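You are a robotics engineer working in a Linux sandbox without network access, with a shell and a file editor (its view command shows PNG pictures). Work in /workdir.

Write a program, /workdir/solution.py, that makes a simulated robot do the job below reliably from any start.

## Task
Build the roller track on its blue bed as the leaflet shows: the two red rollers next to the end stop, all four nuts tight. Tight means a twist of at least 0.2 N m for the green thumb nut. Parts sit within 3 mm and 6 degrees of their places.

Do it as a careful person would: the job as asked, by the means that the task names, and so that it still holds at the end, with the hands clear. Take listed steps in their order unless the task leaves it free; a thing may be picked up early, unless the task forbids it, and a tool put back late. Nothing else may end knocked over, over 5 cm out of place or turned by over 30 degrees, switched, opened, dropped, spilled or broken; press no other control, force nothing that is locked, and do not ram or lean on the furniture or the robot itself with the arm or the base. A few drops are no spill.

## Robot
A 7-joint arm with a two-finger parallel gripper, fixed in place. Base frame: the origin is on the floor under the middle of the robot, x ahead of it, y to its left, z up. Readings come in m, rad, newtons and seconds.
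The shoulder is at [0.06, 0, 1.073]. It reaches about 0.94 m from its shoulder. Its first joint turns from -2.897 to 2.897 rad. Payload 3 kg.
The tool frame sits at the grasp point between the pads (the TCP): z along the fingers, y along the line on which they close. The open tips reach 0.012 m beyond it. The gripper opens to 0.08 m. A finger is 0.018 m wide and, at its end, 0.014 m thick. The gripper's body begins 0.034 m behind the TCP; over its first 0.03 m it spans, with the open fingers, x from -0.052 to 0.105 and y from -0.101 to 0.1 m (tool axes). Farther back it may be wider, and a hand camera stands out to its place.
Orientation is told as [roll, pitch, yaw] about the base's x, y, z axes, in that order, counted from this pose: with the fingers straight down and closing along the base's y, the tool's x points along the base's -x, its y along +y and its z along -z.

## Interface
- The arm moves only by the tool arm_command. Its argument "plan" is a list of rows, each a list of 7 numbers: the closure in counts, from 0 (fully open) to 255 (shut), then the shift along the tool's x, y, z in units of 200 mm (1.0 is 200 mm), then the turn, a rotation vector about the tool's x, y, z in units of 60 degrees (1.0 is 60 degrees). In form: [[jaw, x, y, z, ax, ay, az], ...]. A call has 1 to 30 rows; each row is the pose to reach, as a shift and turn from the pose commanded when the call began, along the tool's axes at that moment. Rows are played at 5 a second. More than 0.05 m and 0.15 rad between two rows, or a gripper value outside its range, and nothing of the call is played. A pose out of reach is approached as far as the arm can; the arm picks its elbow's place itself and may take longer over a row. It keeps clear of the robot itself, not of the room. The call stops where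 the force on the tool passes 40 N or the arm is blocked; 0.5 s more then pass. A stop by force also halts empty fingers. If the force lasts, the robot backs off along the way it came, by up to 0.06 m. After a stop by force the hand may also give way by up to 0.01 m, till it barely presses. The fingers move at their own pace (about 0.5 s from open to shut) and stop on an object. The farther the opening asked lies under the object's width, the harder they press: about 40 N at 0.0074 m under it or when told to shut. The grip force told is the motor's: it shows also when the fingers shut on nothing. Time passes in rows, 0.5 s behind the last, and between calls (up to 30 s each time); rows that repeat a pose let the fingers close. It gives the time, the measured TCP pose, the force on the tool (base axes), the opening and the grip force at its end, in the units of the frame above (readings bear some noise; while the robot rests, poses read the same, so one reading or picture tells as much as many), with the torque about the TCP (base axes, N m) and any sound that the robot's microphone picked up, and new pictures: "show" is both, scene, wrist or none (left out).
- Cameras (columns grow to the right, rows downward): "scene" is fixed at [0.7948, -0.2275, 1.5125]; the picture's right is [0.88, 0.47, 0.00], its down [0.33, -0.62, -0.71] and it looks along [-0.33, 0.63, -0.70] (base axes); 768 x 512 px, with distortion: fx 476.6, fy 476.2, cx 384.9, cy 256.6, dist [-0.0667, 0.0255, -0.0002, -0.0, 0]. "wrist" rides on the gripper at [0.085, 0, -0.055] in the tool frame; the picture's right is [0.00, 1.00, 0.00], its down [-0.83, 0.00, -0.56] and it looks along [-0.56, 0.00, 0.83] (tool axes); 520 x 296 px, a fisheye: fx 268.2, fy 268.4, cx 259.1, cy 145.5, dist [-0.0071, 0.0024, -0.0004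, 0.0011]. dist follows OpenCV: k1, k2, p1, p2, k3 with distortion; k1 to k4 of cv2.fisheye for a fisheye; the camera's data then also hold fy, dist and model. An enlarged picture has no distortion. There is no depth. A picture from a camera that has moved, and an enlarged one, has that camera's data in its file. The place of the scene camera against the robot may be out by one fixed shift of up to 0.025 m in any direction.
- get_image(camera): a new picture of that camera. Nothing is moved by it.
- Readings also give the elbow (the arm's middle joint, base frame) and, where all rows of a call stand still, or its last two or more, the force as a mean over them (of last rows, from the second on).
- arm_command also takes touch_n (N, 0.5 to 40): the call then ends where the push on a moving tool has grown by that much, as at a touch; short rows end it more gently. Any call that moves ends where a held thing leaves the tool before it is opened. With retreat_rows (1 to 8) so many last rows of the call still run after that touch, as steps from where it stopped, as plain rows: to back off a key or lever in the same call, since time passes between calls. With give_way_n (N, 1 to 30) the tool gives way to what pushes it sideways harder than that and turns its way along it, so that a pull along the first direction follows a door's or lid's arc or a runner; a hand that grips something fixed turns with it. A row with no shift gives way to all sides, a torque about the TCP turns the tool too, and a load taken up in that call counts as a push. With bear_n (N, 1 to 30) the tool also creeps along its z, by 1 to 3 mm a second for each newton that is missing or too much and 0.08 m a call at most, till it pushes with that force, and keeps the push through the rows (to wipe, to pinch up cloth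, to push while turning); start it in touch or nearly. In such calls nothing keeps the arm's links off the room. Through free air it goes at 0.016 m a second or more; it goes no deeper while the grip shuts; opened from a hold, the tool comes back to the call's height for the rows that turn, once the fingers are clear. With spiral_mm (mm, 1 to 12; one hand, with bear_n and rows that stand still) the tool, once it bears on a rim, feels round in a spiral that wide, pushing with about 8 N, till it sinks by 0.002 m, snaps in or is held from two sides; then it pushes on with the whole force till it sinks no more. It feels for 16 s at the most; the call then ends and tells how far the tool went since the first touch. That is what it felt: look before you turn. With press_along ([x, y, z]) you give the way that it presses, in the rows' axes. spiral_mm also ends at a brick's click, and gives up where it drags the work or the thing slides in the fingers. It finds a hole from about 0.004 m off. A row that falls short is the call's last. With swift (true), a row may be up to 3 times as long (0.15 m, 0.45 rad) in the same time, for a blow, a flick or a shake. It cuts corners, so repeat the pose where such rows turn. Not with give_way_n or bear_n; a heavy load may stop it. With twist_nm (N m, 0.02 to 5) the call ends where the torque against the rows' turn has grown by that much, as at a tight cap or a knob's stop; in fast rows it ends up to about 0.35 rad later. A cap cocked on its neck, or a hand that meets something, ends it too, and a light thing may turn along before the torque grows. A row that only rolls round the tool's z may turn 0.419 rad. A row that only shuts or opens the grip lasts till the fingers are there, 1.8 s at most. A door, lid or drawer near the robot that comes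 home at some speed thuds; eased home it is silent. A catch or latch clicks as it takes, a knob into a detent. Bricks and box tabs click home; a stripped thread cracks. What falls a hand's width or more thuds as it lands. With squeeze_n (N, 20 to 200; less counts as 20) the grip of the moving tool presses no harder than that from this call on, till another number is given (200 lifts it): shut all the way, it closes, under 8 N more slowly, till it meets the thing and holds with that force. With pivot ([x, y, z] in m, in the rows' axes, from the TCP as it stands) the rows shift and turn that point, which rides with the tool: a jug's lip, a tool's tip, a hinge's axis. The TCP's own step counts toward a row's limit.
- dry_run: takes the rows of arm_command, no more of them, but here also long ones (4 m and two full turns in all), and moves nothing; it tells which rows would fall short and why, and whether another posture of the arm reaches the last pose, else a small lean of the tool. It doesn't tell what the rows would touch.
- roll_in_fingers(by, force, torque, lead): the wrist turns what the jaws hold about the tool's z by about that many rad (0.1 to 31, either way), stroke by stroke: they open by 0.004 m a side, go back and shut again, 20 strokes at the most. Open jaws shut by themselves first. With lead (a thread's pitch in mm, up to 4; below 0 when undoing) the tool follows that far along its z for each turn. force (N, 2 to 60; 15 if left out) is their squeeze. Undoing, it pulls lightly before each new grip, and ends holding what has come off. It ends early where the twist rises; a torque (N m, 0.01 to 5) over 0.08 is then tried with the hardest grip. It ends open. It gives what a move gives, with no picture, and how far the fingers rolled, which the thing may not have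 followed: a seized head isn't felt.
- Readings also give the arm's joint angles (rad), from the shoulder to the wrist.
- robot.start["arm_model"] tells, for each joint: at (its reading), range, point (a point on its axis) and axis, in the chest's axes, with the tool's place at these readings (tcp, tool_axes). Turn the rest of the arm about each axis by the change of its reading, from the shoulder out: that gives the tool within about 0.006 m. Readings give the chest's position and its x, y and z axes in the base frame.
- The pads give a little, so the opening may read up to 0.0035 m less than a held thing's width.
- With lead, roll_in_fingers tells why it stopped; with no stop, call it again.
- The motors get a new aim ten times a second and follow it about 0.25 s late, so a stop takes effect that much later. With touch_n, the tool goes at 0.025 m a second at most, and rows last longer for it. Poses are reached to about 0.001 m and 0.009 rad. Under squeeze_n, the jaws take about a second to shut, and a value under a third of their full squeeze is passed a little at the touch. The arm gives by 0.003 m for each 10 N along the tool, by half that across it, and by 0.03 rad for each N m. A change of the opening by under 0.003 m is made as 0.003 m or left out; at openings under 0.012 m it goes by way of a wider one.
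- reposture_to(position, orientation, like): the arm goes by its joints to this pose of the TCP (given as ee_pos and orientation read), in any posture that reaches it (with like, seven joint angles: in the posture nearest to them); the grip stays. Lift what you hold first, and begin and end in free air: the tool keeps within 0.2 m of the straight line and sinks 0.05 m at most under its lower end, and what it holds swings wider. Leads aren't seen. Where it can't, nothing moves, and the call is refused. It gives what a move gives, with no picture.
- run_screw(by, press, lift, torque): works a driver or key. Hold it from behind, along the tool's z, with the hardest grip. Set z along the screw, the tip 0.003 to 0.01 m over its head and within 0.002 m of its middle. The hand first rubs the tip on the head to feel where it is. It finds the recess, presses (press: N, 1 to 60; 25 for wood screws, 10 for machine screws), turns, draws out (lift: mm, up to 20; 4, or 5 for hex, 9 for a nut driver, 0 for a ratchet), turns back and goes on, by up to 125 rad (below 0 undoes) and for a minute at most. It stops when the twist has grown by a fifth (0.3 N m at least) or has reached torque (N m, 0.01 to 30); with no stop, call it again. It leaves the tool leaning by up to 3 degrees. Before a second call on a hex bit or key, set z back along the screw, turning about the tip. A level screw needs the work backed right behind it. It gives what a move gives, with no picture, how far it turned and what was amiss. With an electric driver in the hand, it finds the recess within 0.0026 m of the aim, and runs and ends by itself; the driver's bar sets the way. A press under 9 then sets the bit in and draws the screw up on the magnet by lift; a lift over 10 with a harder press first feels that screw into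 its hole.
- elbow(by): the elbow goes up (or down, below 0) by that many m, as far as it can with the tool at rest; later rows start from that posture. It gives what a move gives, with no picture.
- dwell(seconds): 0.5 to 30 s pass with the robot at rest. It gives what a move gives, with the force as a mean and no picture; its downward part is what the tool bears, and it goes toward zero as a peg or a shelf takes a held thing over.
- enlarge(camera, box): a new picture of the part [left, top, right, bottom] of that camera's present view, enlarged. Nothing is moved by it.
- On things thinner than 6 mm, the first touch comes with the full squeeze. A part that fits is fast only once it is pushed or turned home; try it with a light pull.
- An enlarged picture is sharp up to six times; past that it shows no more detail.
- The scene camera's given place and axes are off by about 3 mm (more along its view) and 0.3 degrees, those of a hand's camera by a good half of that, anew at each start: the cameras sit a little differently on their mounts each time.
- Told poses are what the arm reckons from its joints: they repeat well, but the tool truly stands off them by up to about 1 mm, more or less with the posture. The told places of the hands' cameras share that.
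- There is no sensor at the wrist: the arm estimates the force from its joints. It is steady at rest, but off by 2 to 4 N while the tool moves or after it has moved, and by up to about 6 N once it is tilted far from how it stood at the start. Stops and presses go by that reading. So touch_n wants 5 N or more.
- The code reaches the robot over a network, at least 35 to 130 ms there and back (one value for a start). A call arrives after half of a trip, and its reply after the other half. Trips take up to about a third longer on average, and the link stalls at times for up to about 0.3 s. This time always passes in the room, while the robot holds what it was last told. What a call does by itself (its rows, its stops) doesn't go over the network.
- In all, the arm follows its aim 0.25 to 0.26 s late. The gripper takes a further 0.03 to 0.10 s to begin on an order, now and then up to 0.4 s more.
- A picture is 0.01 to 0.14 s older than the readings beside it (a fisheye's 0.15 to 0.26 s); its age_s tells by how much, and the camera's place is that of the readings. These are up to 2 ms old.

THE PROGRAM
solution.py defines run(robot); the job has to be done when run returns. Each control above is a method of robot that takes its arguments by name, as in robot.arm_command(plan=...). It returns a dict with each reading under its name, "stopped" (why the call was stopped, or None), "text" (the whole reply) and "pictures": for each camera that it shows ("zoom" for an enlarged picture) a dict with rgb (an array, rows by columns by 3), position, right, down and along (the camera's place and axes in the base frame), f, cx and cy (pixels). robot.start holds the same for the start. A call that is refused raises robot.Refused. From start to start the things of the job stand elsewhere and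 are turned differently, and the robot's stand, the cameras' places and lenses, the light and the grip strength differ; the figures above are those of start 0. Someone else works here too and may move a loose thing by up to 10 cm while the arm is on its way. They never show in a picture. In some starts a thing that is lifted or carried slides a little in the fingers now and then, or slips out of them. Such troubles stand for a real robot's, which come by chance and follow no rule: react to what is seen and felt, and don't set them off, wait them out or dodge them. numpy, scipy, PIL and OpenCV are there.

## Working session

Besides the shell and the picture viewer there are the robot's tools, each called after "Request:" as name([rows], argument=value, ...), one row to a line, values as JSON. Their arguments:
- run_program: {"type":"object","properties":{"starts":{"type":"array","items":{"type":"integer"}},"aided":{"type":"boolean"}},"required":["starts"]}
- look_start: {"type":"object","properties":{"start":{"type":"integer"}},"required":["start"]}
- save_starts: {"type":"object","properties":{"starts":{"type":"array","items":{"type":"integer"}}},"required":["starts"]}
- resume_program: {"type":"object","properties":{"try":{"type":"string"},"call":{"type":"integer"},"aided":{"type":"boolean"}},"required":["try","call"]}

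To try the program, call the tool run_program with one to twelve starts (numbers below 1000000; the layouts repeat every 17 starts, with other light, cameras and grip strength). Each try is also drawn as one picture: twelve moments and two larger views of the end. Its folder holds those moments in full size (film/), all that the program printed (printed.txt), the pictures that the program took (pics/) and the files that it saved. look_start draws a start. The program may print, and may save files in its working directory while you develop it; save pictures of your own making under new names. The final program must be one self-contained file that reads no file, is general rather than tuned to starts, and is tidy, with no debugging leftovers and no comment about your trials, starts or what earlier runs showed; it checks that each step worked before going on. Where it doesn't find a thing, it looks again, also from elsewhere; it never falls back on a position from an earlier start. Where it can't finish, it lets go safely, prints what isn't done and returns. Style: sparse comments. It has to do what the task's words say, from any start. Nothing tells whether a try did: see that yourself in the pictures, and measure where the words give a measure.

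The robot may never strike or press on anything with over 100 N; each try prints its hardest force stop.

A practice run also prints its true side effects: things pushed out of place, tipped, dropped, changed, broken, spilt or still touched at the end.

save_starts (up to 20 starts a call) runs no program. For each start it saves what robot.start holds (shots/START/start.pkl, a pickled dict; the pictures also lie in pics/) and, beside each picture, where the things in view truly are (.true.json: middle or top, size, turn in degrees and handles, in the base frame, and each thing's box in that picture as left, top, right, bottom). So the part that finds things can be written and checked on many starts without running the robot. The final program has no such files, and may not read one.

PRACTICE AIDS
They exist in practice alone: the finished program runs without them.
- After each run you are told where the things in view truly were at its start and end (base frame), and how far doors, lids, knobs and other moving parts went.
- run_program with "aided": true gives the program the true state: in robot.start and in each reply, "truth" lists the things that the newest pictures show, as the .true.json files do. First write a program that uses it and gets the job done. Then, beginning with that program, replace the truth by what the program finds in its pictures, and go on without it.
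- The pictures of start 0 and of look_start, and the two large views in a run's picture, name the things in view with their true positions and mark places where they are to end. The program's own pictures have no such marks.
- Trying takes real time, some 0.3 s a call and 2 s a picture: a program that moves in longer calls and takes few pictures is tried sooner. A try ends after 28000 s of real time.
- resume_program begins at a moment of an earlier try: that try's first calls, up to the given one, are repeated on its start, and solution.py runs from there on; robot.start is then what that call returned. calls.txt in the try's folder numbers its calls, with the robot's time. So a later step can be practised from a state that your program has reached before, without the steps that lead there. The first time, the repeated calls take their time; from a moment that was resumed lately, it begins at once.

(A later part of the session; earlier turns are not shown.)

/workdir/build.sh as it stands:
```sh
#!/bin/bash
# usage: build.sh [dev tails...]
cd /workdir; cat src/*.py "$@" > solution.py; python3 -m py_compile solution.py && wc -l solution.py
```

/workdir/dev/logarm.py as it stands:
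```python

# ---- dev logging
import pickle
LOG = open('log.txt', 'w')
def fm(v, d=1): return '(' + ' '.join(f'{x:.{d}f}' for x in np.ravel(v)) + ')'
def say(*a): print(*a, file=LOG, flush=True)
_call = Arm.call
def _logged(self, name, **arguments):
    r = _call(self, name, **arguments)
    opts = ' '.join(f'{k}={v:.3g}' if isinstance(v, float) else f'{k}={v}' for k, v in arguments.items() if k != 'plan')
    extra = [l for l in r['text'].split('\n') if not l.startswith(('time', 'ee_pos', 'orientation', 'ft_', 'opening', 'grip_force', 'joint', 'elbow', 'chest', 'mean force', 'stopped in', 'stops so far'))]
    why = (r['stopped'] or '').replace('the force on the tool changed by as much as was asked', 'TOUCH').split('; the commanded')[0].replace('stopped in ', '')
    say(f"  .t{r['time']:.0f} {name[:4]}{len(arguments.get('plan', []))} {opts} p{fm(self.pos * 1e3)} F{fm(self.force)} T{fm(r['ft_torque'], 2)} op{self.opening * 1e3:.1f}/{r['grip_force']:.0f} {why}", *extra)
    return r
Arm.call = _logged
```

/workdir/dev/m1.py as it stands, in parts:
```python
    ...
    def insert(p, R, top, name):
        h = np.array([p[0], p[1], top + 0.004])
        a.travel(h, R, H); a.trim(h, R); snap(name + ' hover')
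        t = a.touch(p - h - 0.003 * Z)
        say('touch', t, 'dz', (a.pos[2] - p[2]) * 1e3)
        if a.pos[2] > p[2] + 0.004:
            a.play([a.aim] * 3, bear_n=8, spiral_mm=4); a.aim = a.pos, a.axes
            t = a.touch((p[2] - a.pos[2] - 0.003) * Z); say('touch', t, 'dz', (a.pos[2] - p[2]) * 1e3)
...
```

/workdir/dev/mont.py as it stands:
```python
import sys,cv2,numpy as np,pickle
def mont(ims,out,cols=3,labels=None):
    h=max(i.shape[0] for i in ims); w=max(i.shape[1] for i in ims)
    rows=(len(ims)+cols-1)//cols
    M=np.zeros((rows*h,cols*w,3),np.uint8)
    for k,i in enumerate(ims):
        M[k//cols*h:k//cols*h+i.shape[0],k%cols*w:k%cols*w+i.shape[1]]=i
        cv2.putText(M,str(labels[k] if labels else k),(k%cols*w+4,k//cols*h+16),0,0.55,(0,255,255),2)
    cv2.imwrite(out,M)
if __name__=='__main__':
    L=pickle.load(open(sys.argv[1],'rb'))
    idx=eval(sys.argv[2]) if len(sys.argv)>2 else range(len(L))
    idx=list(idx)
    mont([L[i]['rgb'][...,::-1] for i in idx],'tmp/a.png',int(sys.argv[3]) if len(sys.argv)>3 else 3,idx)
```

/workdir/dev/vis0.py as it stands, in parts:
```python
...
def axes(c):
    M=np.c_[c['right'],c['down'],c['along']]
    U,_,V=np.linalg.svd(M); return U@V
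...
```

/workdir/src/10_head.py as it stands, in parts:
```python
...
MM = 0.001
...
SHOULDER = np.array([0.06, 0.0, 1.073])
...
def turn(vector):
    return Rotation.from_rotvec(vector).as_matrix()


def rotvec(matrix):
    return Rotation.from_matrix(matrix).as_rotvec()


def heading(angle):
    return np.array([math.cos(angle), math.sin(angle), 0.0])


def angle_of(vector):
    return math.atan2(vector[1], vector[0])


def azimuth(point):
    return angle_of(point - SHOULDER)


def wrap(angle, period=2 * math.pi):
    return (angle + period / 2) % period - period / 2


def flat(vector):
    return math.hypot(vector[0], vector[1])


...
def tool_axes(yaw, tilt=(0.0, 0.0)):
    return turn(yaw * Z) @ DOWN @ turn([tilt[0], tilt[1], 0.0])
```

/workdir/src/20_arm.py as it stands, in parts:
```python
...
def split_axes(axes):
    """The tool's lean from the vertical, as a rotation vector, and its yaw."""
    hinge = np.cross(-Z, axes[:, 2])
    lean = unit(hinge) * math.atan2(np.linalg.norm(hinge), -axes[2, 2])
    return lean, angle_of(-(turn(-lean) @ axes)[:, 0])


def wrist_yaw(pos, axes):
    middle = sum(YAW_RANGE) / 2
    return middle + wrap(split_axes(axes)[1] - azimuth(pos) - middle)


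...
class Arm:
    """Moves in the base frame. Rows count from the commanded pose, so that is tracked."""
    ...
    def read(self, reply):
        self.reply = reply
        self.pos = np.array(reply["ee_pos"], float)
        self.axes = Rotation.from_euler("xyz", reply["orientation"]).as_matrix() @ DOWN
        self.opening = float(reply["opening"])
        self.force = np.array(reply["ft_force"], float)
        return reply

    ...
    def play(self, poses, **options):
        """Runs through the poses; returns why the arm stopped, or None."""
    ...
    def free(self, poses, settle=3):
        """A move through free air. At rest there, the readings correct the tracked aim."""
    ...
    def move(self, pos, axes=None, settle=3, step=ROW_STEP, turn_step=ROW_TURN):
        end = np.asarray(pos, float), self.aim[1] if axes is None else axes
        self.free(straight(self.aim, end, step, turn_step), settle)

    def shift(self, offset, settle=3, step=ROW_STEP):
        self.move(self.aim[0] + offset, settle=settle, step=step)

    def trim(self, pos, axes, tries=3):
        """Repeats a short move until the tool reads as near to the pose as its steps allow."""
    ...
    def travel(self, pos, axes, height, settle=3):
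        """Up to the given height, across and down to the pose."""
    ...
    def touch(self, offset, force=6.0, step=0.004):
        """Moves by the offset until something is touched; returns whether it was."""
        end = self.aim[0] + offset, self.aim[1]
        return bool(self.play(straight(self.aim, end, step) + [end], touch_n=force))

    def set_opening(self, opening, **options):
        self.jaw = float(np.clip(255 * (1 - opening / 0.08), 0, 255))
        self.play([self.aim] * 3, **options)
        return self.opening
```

```bash
cd /workdir; ls runs/012_start7/pics | grep png | tr '\n' ' '; python3 - <<'EOF'
import sys,glob,cv2
sys.path.insert(0,'dev')
from mont import mont
fs=sorted(glob.glob('runs/012_start7/pics/*zoom*.png'))
sel=[0,1,2,3,9,10,11,12,13,14,15,16]
mont([cv2.resize(cv2.imread(fs[i]),(300,300)) for i in sel],'tmp/a.png',4,sel)
EOF
```

```text
070_zoom.png 072_zoom.png 075_zoom.png 078_zoom.png 081_zoom.png 084_zoom.png 087_zoom.png 090_zoom.png 093_zoom.png 104_zoom.png 106_zoom.png 108_zoom.png 111_zoom.png 114_zoom.png 117_zoom.png 120_zoom.png 123_zoom.png 126_zoom.png 
```

View /workdir/tmp/a.png

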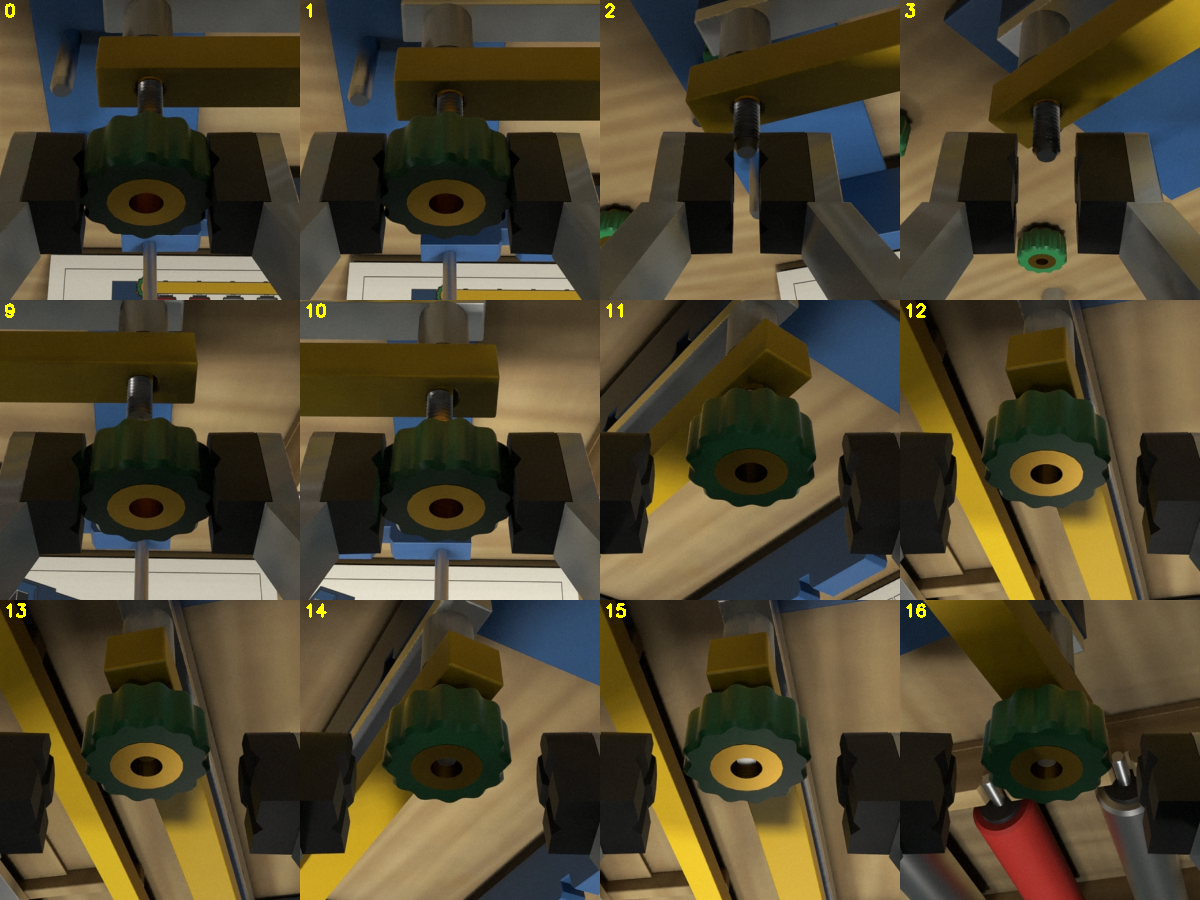

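```bash
cd /workdir; cat > dev/m3.py <<'EOF'

def run(robot):
    a = Arm(robot); B = 0.74; H = B + 0.17
    yaw = math.radians(-44)
    def snap(tag):
        r = robot.enlarge(camera='wrist', box=[190, 150, 330, 290])
    def pick(p, R, op):
        a.jaw = 255 * (1 - op / 0.08)
        a.travel(p + 0.03 * Z, R, H); a.trim(p + 0.03 * Z, R); a.move(p, step=0.01); a.set_opening(0.0); a.shift(0.03 * Z, step=0.01)
    def spin(by, dz=0.0, rate=0.4, **kw):
        n = math.ceil(abs(by) / rate); p, R = a.aim
        return a.play([(p - dz * k / n * Z, R @ turn(by * k / n * Z)) for k in range(1, n + 1)], **kw)
    n, s = (0.412, 0.314), (0.4422, 0.4013)
    p = np.array([*n, B + 0.014])
    pick(p, tool_axes(yaw + math.pi / 2), 0.04)
    q = np.array([*s, B + 0.087 + 0.014]); R = tool_axes(azimuth(q) + 3.3)
    h = q + 0.003 * Z
    a.travel(h, R, H)
    for dx, dy in ((-3, 0), (-2, 0), (-1, 0), (0, 0), (1, 0), (2, 0), (3, 0), (0, -2), (0, -1), (0, 1), (0, 2), (0, 0)):
        g = h + R @ [dx * MM, dy * MM, 0]
        a.move(g, R); a.trim(g, R); p0 = a.pos.copy()
        a.touch(-0.008 * Z); t = a.pos[2]
        a.play([a.aim] * 6, bear_n=8); a.aim = a.pos, a.axes
        say('OFF', dx, dy, fm(R.T @ (p0 - h) * 1e3), 'touch', fm((t - q[2]) * 1e3), 'bear', fm(R.T @ (a.pos - q) * 1e3), fm(a.force))
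        if (dx, dy) != (0, 0) or p0 is None: pass
        a.shift(0.003 * Z)
    a.move(h, R); a.trim(h, R); a.touch(-0.008 * Z)
    snap('')
    for k in range(2):
        spin(2.55, bear_n=6); say('SPIN', fm(a.pos * 1e3), fm(a.aim[0] * 1e3)); a.aim = a.pos, a.axes
    snap('')
    z0 = a.pos[2]; t = a.touch(0.004 * Z, step=0.001); say('PULL', t, fm((a.pos[2] - z0) * 1e3))
    snap('')
EOF
./build.sh dev/logarm.py dev/m3.py
```

```text
244 solution.py
```

Request:
resume_program(try="011_start7", call=45)

```text
start 7: the program ran to its end; ended at 226 s after 80 calls; force stops 0; side effects: rt nut0 is still touched; picture: runs/013_start7/film.png
truly, at the start (base frame, m): track bed middle [0.399, 0.538, 0.783], turned -44.0 degrees; steel roller middle [0.0, 0.63, 0.764], turned -145.0 degrees; steel roller middle [0.229, 0.791, 0.764], turned -145.0 degrees; steel roller middle [0.092, 0.695, 0.764], turned -145.0 degrees; steel roller middle [0.138, 0.727, 0.764], turned -145.0 degrees; red brake roller middle [0.046, 0.663, 0.764], turned -145.0 degrees; red brake roller middle [0.183, 0.759, 0.764], turned -145.0 degrees; keeper bar middle [0.206, 0.398, 0.753], turned -45.0 degrees; yellow guide rail middle [0.256, 0.447, 0.756], turned -45.0 degrees; keeper bar middle [0.231, 0.422, 0.753], turned -45.0 degrees; yellow guide rail middle [0.281, 0.472, 0.756], turned -45.0 degrees; short spacer middle [0.486, 0.265, 0.749], turned -107.0 degrees; short spacer middle [0.688, 0.423, 0.749], turned 108.0 degrees; short spacer middle [0.474, 0.317, 0.749], turned 95.0 degrees; short spacer middle [0.629, 0.3, 0.749], turned -13.0 degrees; end stop middle [0.684, 0.224, 0.77], turned 177.0 degrees
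truly, at the end (base frame, m): track bed middle [0.397, 0.537, 0.783], turned -45.0 degrees; steel roller middle [0.0, 0.63, 0.764], turned -145.0 degrees; steel roller middle [0.229, 0.791, 0.764], turned -145.0 degrees; steel roller middle [0.092, 0.695, 0.764], turned -145.0 degrees; steel roller middle [0.138, 0.727, 0.764], turned -145.0 degrees; red brake roller middle [0.046, 0.663, 0.764], turned -145.0 degrees; red brake roller middle [0.183, 0.759, 0.764], turned -145.0 degrees; keeper bar middle [0.339, 0.5, 0.781], turned -45.0 degrees; yellow guide rail middle [0.338, 0.5, 0.808], turned -45.0 degrees; keeper bar middle [0.231, 0.422, 0.753], turned -45.0 degrees; yellow guide rail middle [0.281, 0.472, 0.756], turned -45.0 degrees; short spacer middle [0.439, 0.4, 0.793], turned -109.0 degrees; short spacer middle [0.688, 0.423, 0.749], turned 108.0 degrees; short spacer middle [0.237, 0.6, 0.793], turned 124.0 degrees; short spacer middle [0.629, 0.3, 0.749], turned -13.0 degrees; end stop middle [0.684, 0.224, 0.77], turned 177.0 degrees
```

```bash
cd /workdir; grep -E "OFF" runs/013_start7/log.txt | cut -c1-200; tail -9 runs/013_start7/log.txt | cut -c1-200; python3 - <<'EOF'
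import sys,glob,cv2
sys.path.insert(0,'dev')
from mont import mont
fs=sorted(glob.glob('runs/013_start7/pics/*zoom*.png'))
mont([cv2.resize(cv2.imread(f),(300,300)) for f in fs],'tmp/a.png',4)
EOF
```

```text
OFF -3 0 (-3.0 -0.3 0.4) touch (-0.5) bear (-1.4 -0.3 4.2) (2.5 2.0 1.0)
OFF -2 0 (-2.1 -0.1 -0.2) touch (-0.3) bear (-1.4 -0.4 7.6) (-2.2 2.1 7.2)
OFF -1 0 (-1.1 -0.3 -0.2) touch (-0.3) bear (-1.1 -0.1 0.4) (-0.7 -0.5 6.3)
OFF 0 0 (0.4 -0.3 -0.5) touch (-0.4) bear (0.5 -0.1 0.4) (-1.3 -1.4 7.5)
OFF 1 0 (1.1 -0.2 0.4) touch (-0.4) bear (0.9 -0.1 0.4) (-0.5 -0.6 7.4)
OFF 2 0 (2.2 -0.1 0.6) touch (-0.4) bear (2.5 -0.3 0.4) (-1.2 -1.9 6.1)
OFF 3 0 (3.1 0.6 -0.3) touch (-0.5) bear (3.7 0.3 0.5) (-1.9 -2.0 8.4)
OFF 0 -2 (-0.3 -2.2 -0.1) touch (-0.5) bear (0.8 -1.9 0.5) (-1.1 -1.8 8.4)
OFF 0 -1 (0.1 -0.4 0.0) touch (-0.5) bear (0.5 -0.5 0.5) (-1.7 -1.9 8.7)
OFF 0 1 (0.5 1.2 -0.2) touch (-0.7) bear (0.7 1.1 0.7) (-0.8 -0.9 7.2)
OFF 0 2 (0.1 2.0 0.2) touch (-0.6) bear (0.3 2.0 0.6) (-1.0 -1.9 8.9)
OFF 0 0 (-0.6 -0.7 0.3) touch (-0.6) bear (0.2 -0.5 0.6) (-1.5 -1.9 9.1)
  .t215 arm_4  p(442.2 401.2 844.0) F(0.2 0.5 -1.0) T(-0.02 -0.09 0.04) op25.0/41 
  .t217 arm_4  p(441.9 401.2 844.1) F(0.6 0.6 -1.2) T(-0.10 -0.04 0.00) op25.0/41 
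  .t218 arm_4 touch_n=6 p(441.9 401.0 840.2) F(0.5 -0.5 0.2) T(-0.01 0.02 0.02) op25.0/42 row 4: TOUCH
  .t221 arm_7 bear_n=6 p(443.3 401.3 840.5) F(0.8 -0.9 6.1) T(-0.08 0.04 0.05) op25.0/41 
SPIN (443.3 401.3 840.5) (441.9 401.0 840.2)
  .t223 arm_7 bear_n=6 p(442.5 400.9 840.4) F(-0.4 -1.7 6.9) T(-0.15 0.31 0.09) op25.0/40 
SPIN (442.5 400.9 840.4) (443.3 401.3 840.5)
  .t226 arm_6 touch_n=6 p(441.8 400.7 841.5) F(0.7 1.2 -0.9) T(-0.14 0.16 0.07) op25.0/41 
PULL False (1.1)
```

View /workdir/tmp/a.png

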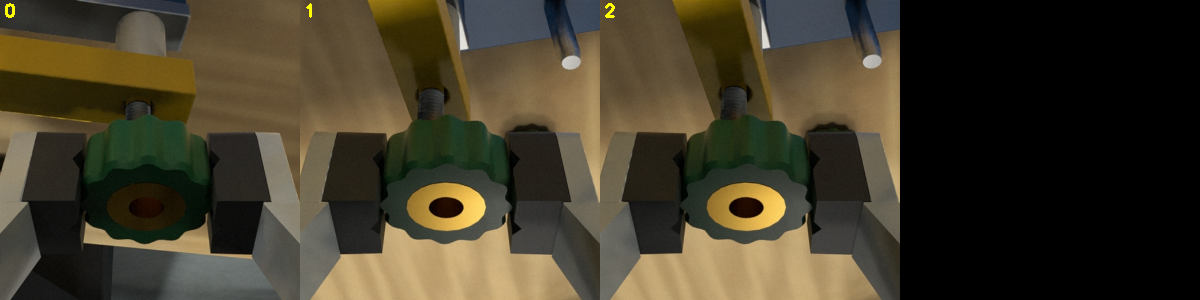

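```bash
cd /workdir; sed -n '6,28p' runs/013_start7/log.txt | cut -c1-200; grep -E "^  .t(10|11)" runs/012_start7/log.txt | cut -c1-150;  grep -E "^  .t40" runs/012_start7/log.txt | cut -c1-150
```

```text
  .t114 arm_24  p(439.1 390.1 909.7) F(0.6 -0.1 -0.7) T(0.13 0.07 0.03) op25.0/41 
  .t116 arm_8  p(441.6 401.1 844.0) F(1.1 1.1 -0.5) T(-0.12 0.13 -0.14) op25.0/41 
  .t118 arm_4  p(440.2 399.0 843.6) F(0.5 1.2 0.7) T(-0.11 0.07 -0.11) op25.0/41 
  .t119 arm_4 touch_n=6 p(440.7 399.4 840.5) F(0.7 0.7 0.3) T(0.04 0.16 0.03) op25.0/41 row 4: TOUCH
  .t121 arm_6 bear_n=8 p(441.1 400.3 836.8) F(2.5 2.0 1.0) T(0.07 0.23 0.07) op25.0/41 
OFF -3 0 (-3.0 -0.3 0.4) touch (-0.5) bear (-1.4 -0.3 4.2) (2.5 2.0 1.0)
  .t123 arm_4  p(440.9 400.3 839.6) F(3.4 4.1 -2.1) T(0.00 0.12 0.08) op25.0/41 
  .t124 arm_4  p(440.4 398.7 844.8) F(0.7 1.0 -1.1) T(-0.18 0.10 -0.04) op25.0/40 
  .t126 arm_4  p(441.6 400.3 843.3) F(1.4 -0.1 -0.7) T(-0.10 0.15 0.01) op25.0/41 
  .t127 arm_4  p(440.9 399.6 844.2) F(0.4 0.5 -0.3) T(-0.08 -0.02 0.18) op25.0/41 
  .t128 arm_4 touch_n=6 p(441.1 399.6 840.7) F(0.8 0.0 0.6) T(-0.02 0.05 -0.08) op25.0/41 row 4: TOUCH
  .t130 arm_6 bear_n=8 p(441.1 400.4 833.4) F(-2.2 2.1 7.2) T(-0.13 0.15 0.09) op25.0/41 
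OFF -2 0 (-2.1 -0.1 -0.2) touch (-0.3) bear (-1.4 -0.4 7.6) (-2.2 2.1 7.2)
  .t132 arm_4  p(441.1 400.4 833.4) F(-0.1 4.2 0.8) T(-0.10 0.14 0.07) op25.0/41 
  .t133 arm_4  p(441.6 399.6 844.2) F(0.1 0.8 -1.7) T(-0.06 -0.08 -0.09) op25.0/41 
  .t135 arm_4  p(441.3 400.6 844.2) F(-0.1 -0.1 -1.8) T(-0.03 -0.14 -0.08) op25.0/41 
  .t136 arm_4 touch_n=6 p(441.3 400.2 840.7) F(0.9 1.2 0.2) T(-0.14 -0.03 -0.02) op25.0/41 row 3: TOUCH
  .t138 arm_6 bear_n=8 p(441.5 400.4 840.6) F(-0.7 -0.5 6.3) T(-0.17 0.02 -0.01) op25.0/41 
OFF -1 0 (-1.1 -0.3 -0.2) touch (-0.3) bear (-1.1 -0.1 0.4) (-0.7 -0.5 6.3)
  .t139 arm_4  p(441.5 400.4 840.7) F(0.9 1.1 -0.2) T(-0.14 -0.04 -0.03) op25.0/42 
  .t141 arm_4  p(442.3 402.0 843.6) F(1.2 -0.5 -0.3) T(-0.09 0.00 -0.11) op25.0/41 
  .t142 arm_4  p(442.4 400.6 843.7) F(0.0 0.3 -1.5) T(-0.24 -0.09 -0.08) op25.0/41 
  .t144 arm_4  p(442.2 401.8 844.5) F(0.3 0.2 -1.3) T(-0.18 -0.08 -0.11) op25.0/40 
  .t102 arm_11  p(410.4 314.7 785.2) F(0.8 1.1 0.6) T(0.00 0.13 0.29) op40.3/0 
  .t103 arm_4  p(412.3 314.2 784.4) F(0.1 1.1 -0.3) T(0.00 0.10 0.24) op40.3/0 
  .t105 arm_7  p(412.5 314.6 753.6) F(1.3 0.5 0.0) T(0.02 0.34 0.09) op40.3/0 
  .t106 arm_3  p(412.2 314.3 753.8) F(0.4 -0.3 -0.8) T(0.07 0.19 0.08) op25.0/40 
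  .t109 arm_7  p(412.5 314.1 783.7) F(1.1 0.7 -0.8) T(-0.14 0.15 0.12) op25.0/41 
  .t111 arm_11  p(442.7 401.2 845.1) F(-0.1 0.0 -0.2) T(-0.17 0.12 0.03) op25.0/41 
  .t113 arm_5 touch_n=6 p(442.5 401.1 840.8) F(1.4 -0.1 -0.9) T(-0.09 0.38 0.05) op25.0/42 row 4: TOUCH
  .t403 arm_18  p(237.6 599.5 845.6) F(0.7 1.0 -0.4) T(0.01 0.12 0.07) op25.5/41 
  .t404 arm_4  p(237.1 599.9 844.8) F(1.2 -0.4 0.0) T(0.19 0.18 0.00) op25.5/41 
  .t406 arm_4  p(237.8 598.7 844.8) F(0.3 0.8 -0.2) T(0.09 0.10 -0.01) op25.5/41 
  .t407 arm_4  p(236.6 599.5 845.7) F(0.7 1.9 -1.1) T(0.09 0.25 0.06) op25.5/41 
  .t409 arm_5 touch_n=6 p(236.7 599.7 840.6) F(0.0 0.5 0.3) T(0.00 0.26 0.15) op25.5/41 row 3: TOUCH
```

```bash
cd /workdir; python3 - <<'EOF'
s=open('/workdir/dev/m3.py').read()
a=s.index("    for dx, dy in")
s=s[:a]+'''    a.trim(h, R); a.touch(-0.008 * Z)
    a.play([a.aim] * 3, bear_n=8, spiral_mm=3); a.aim = a.pos, a.axes
    say('IN', fm((a.pos - q) * 1e3)); snap('')
    c = a.pos.copy(); z = c[2]; total = 0; tight = 0
    for k in range(16):
        for j in range(2):
            R0 = a.axes
            st = spin(2.5, 2.5 / 6.283 * MM, twist_nm=0.35)
            total += rotvec(R0.T @ a.axes)[2]
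            say('STROKE', k, j, f'{total:.1f}', fm((a.pos - c) * 1e3), fm(a.force), a.reply['ft_torque'][2], a.opening, st and st[:70])
            if st: tight = 1; break
        if tight: break
        a.set_opening(0.034)
        spin(-5.0); a.free([a.aim], 2)
        a.set_opening(0.0)
    snap('')
    a.set_opening(0.034); a.move(a.aim[0], tool_axes(azimuth(q) + 2.0)); say('base', a.reply['ft_torque'][2]); snap(''); a.set_opening(0.0)
    R0 = a.axes
    for k in range(40):
        spin(0.035); a.play([a.aim] * 2)
        say('STEP', k, f'{rotvec(R0.T @ a.aim[1])[2]:.3f} {rotvec(R0.T @ a.axes)[2]:.3f}', a.reply['ft_torque'][2], a.opening, fm(a.force), a.reply.get('sound'))
        if k % 13 == 0: snap('')
    a.set_opening(0.034); a.shift(0.04 * Z); snap('')
'''
open('/workdir/dev/m3.py','w').write(s)
EOF
./build.sh dev/logarm.py dev/m3.py
```

```text
252 solution.py
```

Request:
resume_program(try="011_start7", call=45)

```text
start 7: the program ran to its end; ended at 307 s after 154 calls; force stops 0; side effects: none; picture: runs/014_start7/film.png
truly, at the start (base frame, m): track bed middle [0.399, 0.538, 0.783], turned -44.0 degrees; steel roller middle [0.0, 0.63, 0.764], turned -145.0 degrees; steel roller middle [0.229, 0.791, 0.764], turned -145.0 degrees; steel roller middle [0.092, 0.695, 0.764], turned -145.0 degrees; steel roller middle [0.138, 0.727, 0.764], turned -145.0 degrees; red brake roller middle [0.046, 0.663, 0.764], turned -145.0 degrees; red brake roller middle [0.183, 0.759, 0.764], turned -145.0 degrees; keeper bar middle [0.206, 0.398, 0.753], turned -45.0 degrees; yellow guide rail middle [0.256, 0.447, 0.756], turned -45.0 degrees; keeper bar middle [0.231, 0.422, 0.753], turned -45.0 degrees; yellow guide rail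 middle [0.281, 0.472, 0.756], turned -45.0 degrees; short spacer middle [0.486, 0.265, 0.749], turned -107.0 degrees; short spacer middle [0.688, 0.423, 0.749], turned 108.0 degrees; short spacer middle [0.474, 0.317, 0.749], turned 95.0 degrees; short spacer middle [0.629, 0.3, 0.749], turned -13.0 degrees; end stop middle [0.684, 0.224, 0.77], turned 177.0 degrees
truly, at the end (base frame, m): track bed middle [0.399, 0.538, 0.783], turned -44.0 degrees; steel roller middle [0.0, 0.63, 0.764], turned -145.0 degrees; steel roller middle [0.229, 0.791, 0.764], turned -145.0 degrees; steel roller middle [0.092, 0.695, 0.764], turned -145.0 degrees; steel roller middle [0.138, 0.727, 0.764], turned -145.0 degrees; red brake roller middle [0.046, 0.663, 0.764], turned -145.0 degrees; red brake roller middle [0.183, 0.759, 0.764], turned -145.0 degrees; keeper bar middle [0.34, 0.5, 0.781], turned -44.0 degrees; yellow guide rail middle [0.34, 0.501, 0.808], turned -44.0 degrees; keeper bar middle [0.231, 0.422, 0.753], turned -45.0 degrees; yellow guide rail middle [0.281, 0.472, 0.756], turned -45.0 degrees; short spacer middle [0.442, 0.401, 0.793], turned -108.0 degrees; short spacer middle [0.688, 0.423, 0.749], turned 108.0 degrees; short spacer middle [0.237, 0.599, 0.793], turned 125.0 degrees; short spacer middle [0.629, 0.3, 0.749], turned -13.0 degrees; end stop middle [0.684, 0.224, 0.77], turned 177.0 degrees
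```

```bash
cd /workdir; grep -E "^IN|STROKE|STEP|base|spiral" runs/014_start7/log.txt | cut -c1-170 | sed 's/None//'; python3 - <<'EOF'
import sys,glob,cv2
sys.path.insert(0,'dev')
from mont import mont
fs=sorted(glob.glob('runs/014_start7/pics/*zoom*.png'))
mont([cv2.resize(cv2.imread(f),(260,260)) for f in fs],'tmp/a.png',4)
EOF
```

```text
  .t122 arm_3 bear_n=8 spiral_mm=3 p(441.7 400.9 836.1) F(0.5 1.6 0.5) T(-0.20 0.10 0.03) op25.0/41 row 3: it sank and bears again, or is held from two sides the tool wen
IN (-0.5 -0.4 -4.9)
STROKE 0 0 2.5 (0.6 1.4 -0.5) (3.3 5.6 -3.0) -0.02 0.025 
STROKE 0 1 5.0 (0.9 0.2 -0.7) (3.0 1.9 -2.5) 0.03 0.025 
STROKE 1 0 7.5 (0.4 1.7 -1.0) (3.3 3.9 -0.3) 0.05 0.0254 
STROKE 1 1 10.0 (1.0 -0.1 -1.1) (2.7 1.4 0.4) -0.05 0.0254 
STROKE 2 0 12.5 (0.7 0.9 -1.6) (0.7 3.2 -1.1) -0.04 0.025 
STROKE 2 1 15.0 (0.5 0.2 -2.1) (3.5 2.6 0.0) 0.05 0.025 
STROKE 3 0 17.5 (0.4 1.3 -2.9) (0.1 3.4 -0.4) 0.18 0.0254 
STROKE 3 1 20.0 (0.9 0.1 -3.3) (4.0 2.3 -0.1) -0.05 0.0254 
STROKE 4 0 22.5 (0.2 1.1 -3.5) (0.7 2.7 -0.8) 0.03 0.0251 
STROKE 4 1 25.0 (0.6 0.2 -3.8) (3.9 1.6 0.5) -0.04 0.0251 
STROKE 5 0 27.5 (0.6 0.8 -4.4) (-0.2 3.2 0.3) 0.04 0.0252 
STROKE 5 1 30.0 (0.4 0.2 -4.6) (0.7 1.4 -0.5) 0.0 0.0251 
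STROKE 6 0 32.5 (0.4 0.9 -5.3) (1.2 3.7 -0.6) -0.06 0.0254 
STROKE 6 1 35.0 (0.2 0.0 -5.6) (0.7 1.8 -0.2) -0.07 0.0254 
STROKE 7 0 37.5 (0.0 0.4 -5.9) (0.3 2.1 -0.2) 0.08 0.025 
STROKE 7 1 38.2 (-0.1 0.1 -6.0) (0.7 -1.0 0.0) -0.12 0.025 stopped in row 4: the torque grew by the amount asked; the commanded p
base -0.04
STEP 0 0.037 0.033 0.19 0.0254 (-0.4 -1.7 2.4) 
STEP 1 0.072 0.065 0.25 0.0254 (2.9 3.1 -0.6) 
STEP 2 0.107 0.101 0.21 0.0254 (-1.8 -0.7 2.2) 
STEP 3 0.142 0.138 0.12 0.0254 (-1.2 -1.3 -0.2) 
STEP 4 0.177 0.173 0.21 0.0254 (1.5 0.6 -0.4) 
STEP 5 0.212 0.208 0.4 0.0251 (-1.9 0.2 0.2) 
STEP 6 0.247 0.248 0.06 0.025 (-1.7 -1.4 2.2) 
STEP 7 0.282 0.283 0.06 0.025 (0.2 0.4 -1.1) 
STEP 8 0.317 0.316 0.3 0.025 (1.3 2.0 -1.1) 
STEP 9 0.352 0.346 0.27 0.025 (-1.4 -1.4 1.3) 
STEP 10 0.387 0.379 0.19 0.025 (1.6 0.5 0.1) 
STEP 11 0.422 0.417 0.28 0.025 (-1.6 -1.3 2.0) 
STEP 12 0.457 0.452 0.42 0.025 (-0.1 -1.1 -1.3) 
STEP 13 0.492 0.485 0.34 0.025 (-0.4 0.1 -0.7) 
STEP 14 0.527 0.525 0.28 0.0251 (-0.8 -1.0 0.9) 
STEP 15 0.562 0.555 0.08 0.0251 (0.5 1.4 0.3) 
STEP 16 0.597 0.590 0.12 0.0254 (0.9 1.2 -0.1) 
STEP 17 0.632 0.626 0.21 0.0254 (2.2 2.3 -1.0) 
STEP 18 0.667 0.663 0.11 0.0254 (-0.4 2.4 -0.4) 
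STEP 19 0.702 0.698 0.14 0.0254 (-1.0 -0.9 0.3) 
STEP 20 0.737 0.733 0.03 0.0254 (1.1 0.6 -0.4) 
STEP 21 0.772 0.772 0.06 0.0254 (0.8 0.1 0.2) 
STEP 22 0.807 0.806 0.11 0.0254 (-0.3 2.1 0.0) 
STEP 23 0.842 0.841 0.15 0.0254 (3.6 2.0 0.4) 
STEP 24 0.877 0.876 -0.03 0.0251 (2.2 0.9 -0.2) 
STEP 25 0.912 0.911 -0.01 0.025 (2.6 1.6 0.6) 
STEP 26 0.947 0.948 0.05 0.025 (-0.3 -0.2 -0.1) 
STEP 27 0.982 0.981 0.13 0.025 (1.0 0.6 -0.9) 
STEP 28 1.017 1.011 0.1 0.025 (0.4 4.7 -0.8) 
STEP 29 1.052 1.047 0.19 0.025 (0.5 0.0 -1.1) 
STEP 30 1.087 1.079 0.27 0.025 (-0.3 -0.7 -1.2) 
STEP 31 1.122 1.115 0.36 0.025 (-0.2 0.2 -0.1) 
STEP 32 1.157 1.154 0.15 0.025 (1.9 4.3 -0.2) 
STEP 33 1.192 1.188 0.38 0.0251 (-0.2 -0.7 -1.0) 
STEP 34 1.227 1.224 0.43 0.0254 (-0.2 0.5 -0.8) 
STEP 35 1.262 1.259 0.4 0.0254 (-0.6 -1.0 0.0) 
STEP 36 1.297 1.295 0.18 0.0254 (0.2 -0.5 -1.0) 
STEP 37 1.332 1.333 0.24 0.0254 (-0.3 -0.6 0.1) 
STEP 38 1.367 1.363 0.17 0.0254 (-0.2 0.8 -1.2) 
STEP 39 1.402 1.402 0.22 0.0254 (0.7 0.5 0.2) 
```

View /workdir/tmp/a.png

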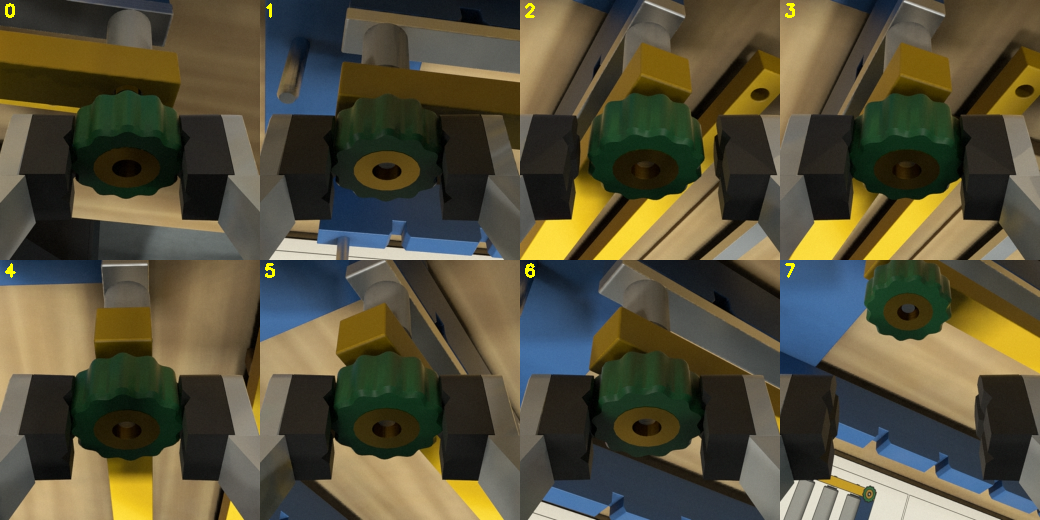

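```bash
cd /workdir; grep -n "" runs/014_start7/calls.txt | sed -n '108,122p' | tr '\n' ';'; grep -B3 -A3 "^base" runs/014_start7/log.txt | cut -c1-120
cat > dev/m4.py <<'EOF'

def run(robot):
    a = Arm(robot); a.jaw = 255 * (1 - 0.034 / 0.08)
    def snap(): robot.enlarge(camera='wrist', box=[215, 190, 305, 280])
    def spin(by, dz=0.0, rate=0.4, **kw):
        n = math.ceil(abs(by) / rate); p, R = a.aim
        return a.play([(p - dz * k / n * Z, R @ turn(by * k / n * Z)) for k in range(1, n + 1)], **kw)
    p, R = a.pos.copy(), tool_axes(azimuth(a.pos) + 2.0)
    for sign, tq, rate in [(1, .3, .03), (1, .45, .03), (1, .6, .03), (1, .75, .03), (1, .9, .03), (1, 1.1, .03), (1, .6, .1), (1, .8, .1), (1, 1.0, .1), (1, 1.3, .1), (-1, .2, .03), (-1, .3, .03), (-1, .4, .03), (-1, .5, .03), (-1, .6, .03), (-1, .8, .03)]:
        a.set_opening(0.034); a.move(p, R); snap(); a.set_opening(0.0); R0 = a.axes
        st = spin(sign * 0.8, rate=rate, twist_nm=tq)
        say('TQ', sign, tq, rate, f'{rotvec(R0.T @ a.axes)[2]:.3f}', a.reply['ft_torque'][2], a.opening, bool(st), a.reply.get('sound'))
    a.set_opening(0.034); a.move(p, R); snap(); a.shift(0.04 * Z)
EOF
./build.sh dev/logarm.py dev/m4.py
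```

```text
108:108 216.8 s enlarge;109:109 218.5 s arm_command;110:110 222.5 s arm_command;111:111 222.6 s enlarge;112:112 224.1 s arm_command;113:113 225.0 s arm_command;114:114 226.1 s arm_command;115:115 226.2 s enlarge;116:116 227.1 s arm_command;117:117 228.1 s arm_command;118:118 229.0 s arm_command;119:119 230.0 s arm_command;120:120 230.9 s arm_command;121:121 231.9 s arm_command;122:122 232.8 s arm_command;STROKE 7 1 38.2 (-0.1 0.1 -6.0) (0.7 -1.0 0.0) -0.12 0.025 stopped in row 4: the torque grew by the amount asked; the co
  .t218 arm_3  p(441.6 401.0 830.1) F(-0.1 0.2 -0.1) T(0.03 0.14 -0.05) op33.9/0 
  .t222 arm_17  p(441.4 400.9 830.1) F(0.5 0.8 0.0) T(-0.08 0.12 -0.04) op33.9/0 
base -0.04
  .t224 arm_3  p(441.5 401.1 830.1) F(-0.7 0.3 2.6) T(-0.41 0.19 -0.04) op25.4/41 
  .t225 arm_1  p(441.5 401.1 830.1) F(1.7 0.3 -0.2) T(0.08 0.12 0.44) op25.4/41 
  .t226 arm_2  p(441.4 401.1 830.1) F(-0.4 -1.7 2.4) T(-0.17 0.12 0.19) op25.4/41 
224 solution.py
```

Request:
resume_program(try="014_start7", call=110)

```text
start 7: the program ran to its end; ended at 364 s after 84 calls; force stops 0; side effects: none; picture: runs/015_start7/film.png
truly, at the start (base frame, m): track bed middle [0.399, 0.538, 0.783], turned -44.0 degrees; steel roller middle [0.0, 0.63, 0.764], turned -145.0 degrees; steel roller middle [0.229, 0.791, 0.764], turned -145.0 degrees; steel roller middle [0.092, 0.695, 0.764], turned -145.0 degrees; steel roller middle [0.138, 0.727, 0.764], turned -145.0 degrees; red brake roller middle [0.046, 0.663, 0.764], turned -145.0 degrees; red brake roller middle [0.183, 0.759, 0.764], turned -145.0 degrees; keeper bar middle [0.206, 0.398, 0.753], turned -45.0 degrees; yellow guide rail middle [0.256, 0.447, 0.756], turned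 -45.0 degrees; keeper bar middle [0.231, 0.422, 0.753], turned -45.0 degrees; yellow guide rail middle [0.281, 0.472, 0.756], turned -45.0 degrees; short spacer middle [0.486, 0.265, 0.749], turned -107.0 degrees; short spacer middle [0.688, 0.423, 0.749], turned 108.0 degrees; short spacer middle [0.474, 0.317, 0.749], turned 95.0 degrees; short spacer middle [0.629, 0.3, 0.749], turned -13.0 degrees; end stop middle [0.684, 0.224, 0.77], turned 177.0 degrees
truly, at the end (base frame, m): track bed middle [0.399, 0.537, 0.783], turned -44.0 degrees; steel roller middle [0.0, 0.63, 0.764], turned -145.0 degrees; steel roller middle [0.229, 0.791, 0.764], turned -145.0 degrees; steel roller middle [0.092, 0.695, 0.764], turned -145.0 degrees; steel roller middle [0.138, 0.727, 0.764], turned -145.0 degrees; red brake roller middle [0.046, 0.663, 0.764], turned -145.0 degrees; red brake roller middle [0.183, 0.759, 0.764], turned -145.0 degrees; keeper bar middle [0.34, 0.5, 0.781], turned -44.0 degrees; yellow guide rail middle [0.339, 0.5, 0.808], turned -44.0 degrees; keeper bar middle [0.231, 0.422, 0.753], turned -45.0 degrees; yellow guide rail middle [0.281, 0.472, 0.756], turned -45.0 degrees; short spacer middle [0.442, 0.401, 0.793], turned -108.0 degrees; short spacer middle [0.688, 0.423, 0.749], turned 108.0 degrees; short spacer middle [0.237, 0.599, 0.793], turned 125.0 degrees; short spacer middle [0.629, 0.3, 0.749], turned -13.0 degrees; end stop middle [0.684, 0.224, 0.77], turned 177.0 degrees
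```

```bash
cd /workdir; grep -E "^TQ" runs/015_start7/log.txt; grep -A1 -E "arm_1  " runs/014_start7/log.txt | grep "arm_1  " | awk '{print $9,$10,$11}' | sed 's/.* //' | tr '\n' ' '; python3 - <<'EOF'
import sys,glob,cv2
sys.path.insert(0,'dev')
from mont import mont
fs=sorted(glob.glob('runs/015_start7/pics/*zoom*.png'))
mont([cv2.resize(cv2.imread(f),(200,200)) for f in fs],'tmp/a.png',6)
EOF
```

```text
TQ 1 0.3 0.03 0.004 -0.14 0.0252 True None
TQ 1 0.45 0.03 0.015 -0.05 0.0252 True None
TQ 1 0.6 0.03 0.013 0.02 0.0252 True None
TQ 1 0.75 0.03 0.788 0.42 0.0256 False None
TQ 1 0.9 0.03 0.787 0.26 0.0256 False None
TQ 1 1.1 0.03 0.782 0.24 0.0254 False None
TQ 1 0.6 0.1 0.162 0.0 0.0251 True None
TQ 1 0.8 0.1 0.782 0.56 0.0254 False None
TQ 1 1.0 0.1 0.788 0.61 0.0254 False None
TQ 1 1.3 0.1 0.782 0.51 0.0254 False None
TQ -1 0.2 0.03 -0.005 0.08 0.0254 True None
TQ -1 0.3 0.03 -0.012 0.21 0.0254 True None
TQ -1 0.4 0.03 -0.013 0.03 0.0254 True None
TQ -1 0.5 0.03 -0.790 -0.07 0.0255 False None
TQ -1 0.6 0.03 -0.016 0.08 0.025 True None
TQ -1 0.8 0.03 -0.802 0.0 0.0251 False None
0.44) 0.31) 0.48) 0.34) 0.33) 0.40) 0.31) 0.25) 0.40) 0.39) 0.40) 0.40) 0.68) 0.66) 0.56) 0.39) 0.41) 0.56) 0.44) 0.16) 0.32) 0.35) 0.30) 0.28) 0.16) 0.21) 0.15) 0.21) 0.20) 0.35) 0.48) 0.48) 0.48) 0.50) 0.59) 0.56) 0.42) 0.31) 0.31) 0.23) 
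```

View /workdir/tmp/a.png

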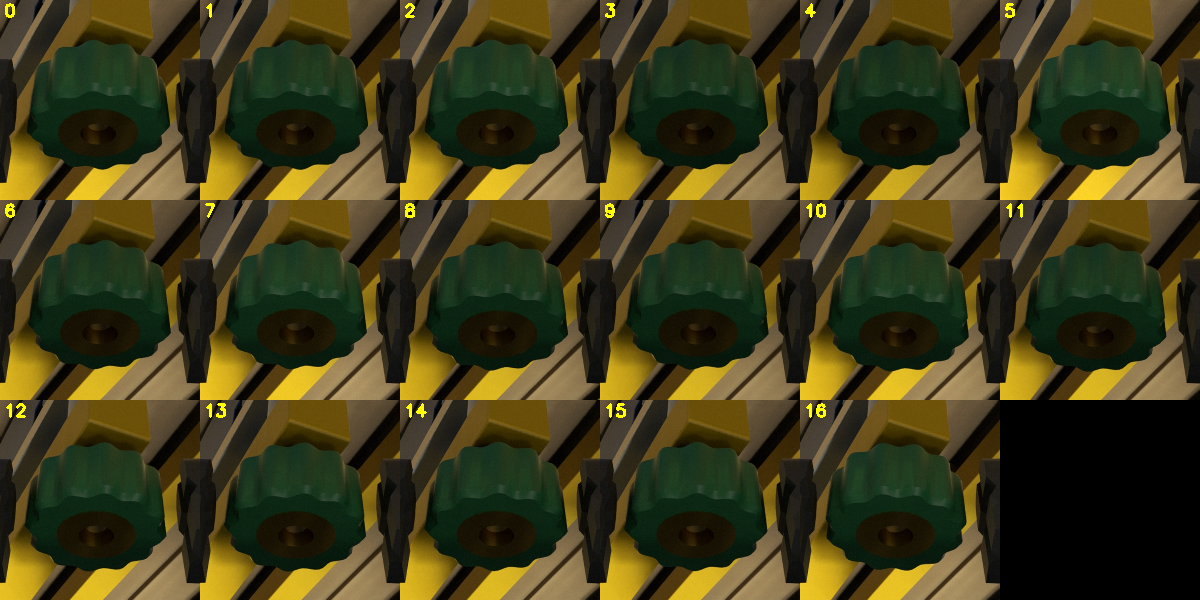

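```bash
cd /workdir
cat > dev/m5.py <<'EOF'

def run(robot):
    a = Arm(robot); B = 0.74; H = B + 0.17
    T = robot.start['truth']
    bed = [t for t in T if 'bed' in t['name']][0]; stop = [np.array(t['centre']) for t in T if 'stop' in t['name']]
    def find(name, p):
        r = robot.get_image(camera='wrist'); L = [t for t in r['truth'] if name in t['name']]
        if not L: r = robot.get_image(camera='scene'); L = [t for t in r['truth'] if name in t['name']]
        return min(L, key=lambda t: np.linalg.norm(t['centre'] - p))
    def ax(p, y): return min((tool_axes(y + k * math.pi) for k in range(2)), key=lambda R: abs(wrist_yaw(p, R) - 0.78))
    def byr(n): return sorted([t for t in T if n in t['name']], key=lambda t: flat(np.array(t['centre']) - SHOULDER))
    todo = [byr('steel')[0], byr('keeper')[0], byr('spacer')[0], byr('red')[0], byr('keeper')[1], byr('spacer')[1], byr('steel')[1]]
    k = int(sum(bed['centre']) * 1000) % 3
    for t in todo[k:] + todo[:k]:
      try:
        name = t['name']; p = np.array(t['centre'])
        for it in range(3):
            up, op, yaw = (0.004, 0.04, math.radians(t['yaw'] + 90)) if 'roller' in name else (0.0085, 0.02, math.radians(t['yaw'])) if 'keeper' in name else (0.007, 0.03, angle_of(p - stop[0]) if stop else 0)
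            R = ax(p, yaw); a.jaw = 255 * (1 - op / 0.08)
            a.travel(p + (up + 0.03) * Z, R, H); a.trim(p + (up + 0.03) * Z, R)
            t = find(name, p); q = np.array(t['centre'])
            if np.linalg.norm(q - p) < 0.002: break
            say('MOVED', name, fm((q - p) * 1e3), t['yaw']); p = q
        if a.touch(-0.03 * Z, step=0.005): say('BLOCKED', name); a.shift(0.03 * Z); continue
        a.set_opening(0.0); g = a.pos.copy(); out = [f'grip{a.reply["grip_force"]:.0f}']
        def inhand(tag):
            u = find(name, a.pos); d = a.axes.T @ (u['centre'] - a.pos) * 1e3
            out.append(f"{tag}{fm(d, 0)}t{u['tilt']}y{math.degrees(wrap(math.radians(u['yaw']) - split_axes(a.axes)[1], math.pi / 2)):.0f}o{a.opening * 1e3:.1f}")
        inhand('G')
        try:
            a.shift(0.03 * Z, step=0.01); inhand('L')
            c = np.array([*bed['centre'][:2], H]); c[:2] -= 0.1 * heading(azimuth(c))[:2]
            a.travel(c, R, H); inhand('C')
            a.travel(g + 0.025 * Z, R, H); inhand('B')
            a.touch(-0.028 * Z, step=0.005)
        except Trouble as e:
            out.append('TROUBLE ' + str(e)); inhand('T'); out.append(str(find(name, a.pos)))
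        say('HAND', name[:6], *out)
        a.set_opening(op); a.shift(0.03 * Z)
      except Trouble as e:
        say('TROUBLE', e); a.shift(0.03 * Z)
EOF
./build.sh dev/logarm.py dev/m5.py
```

```text
252 solution.py
```

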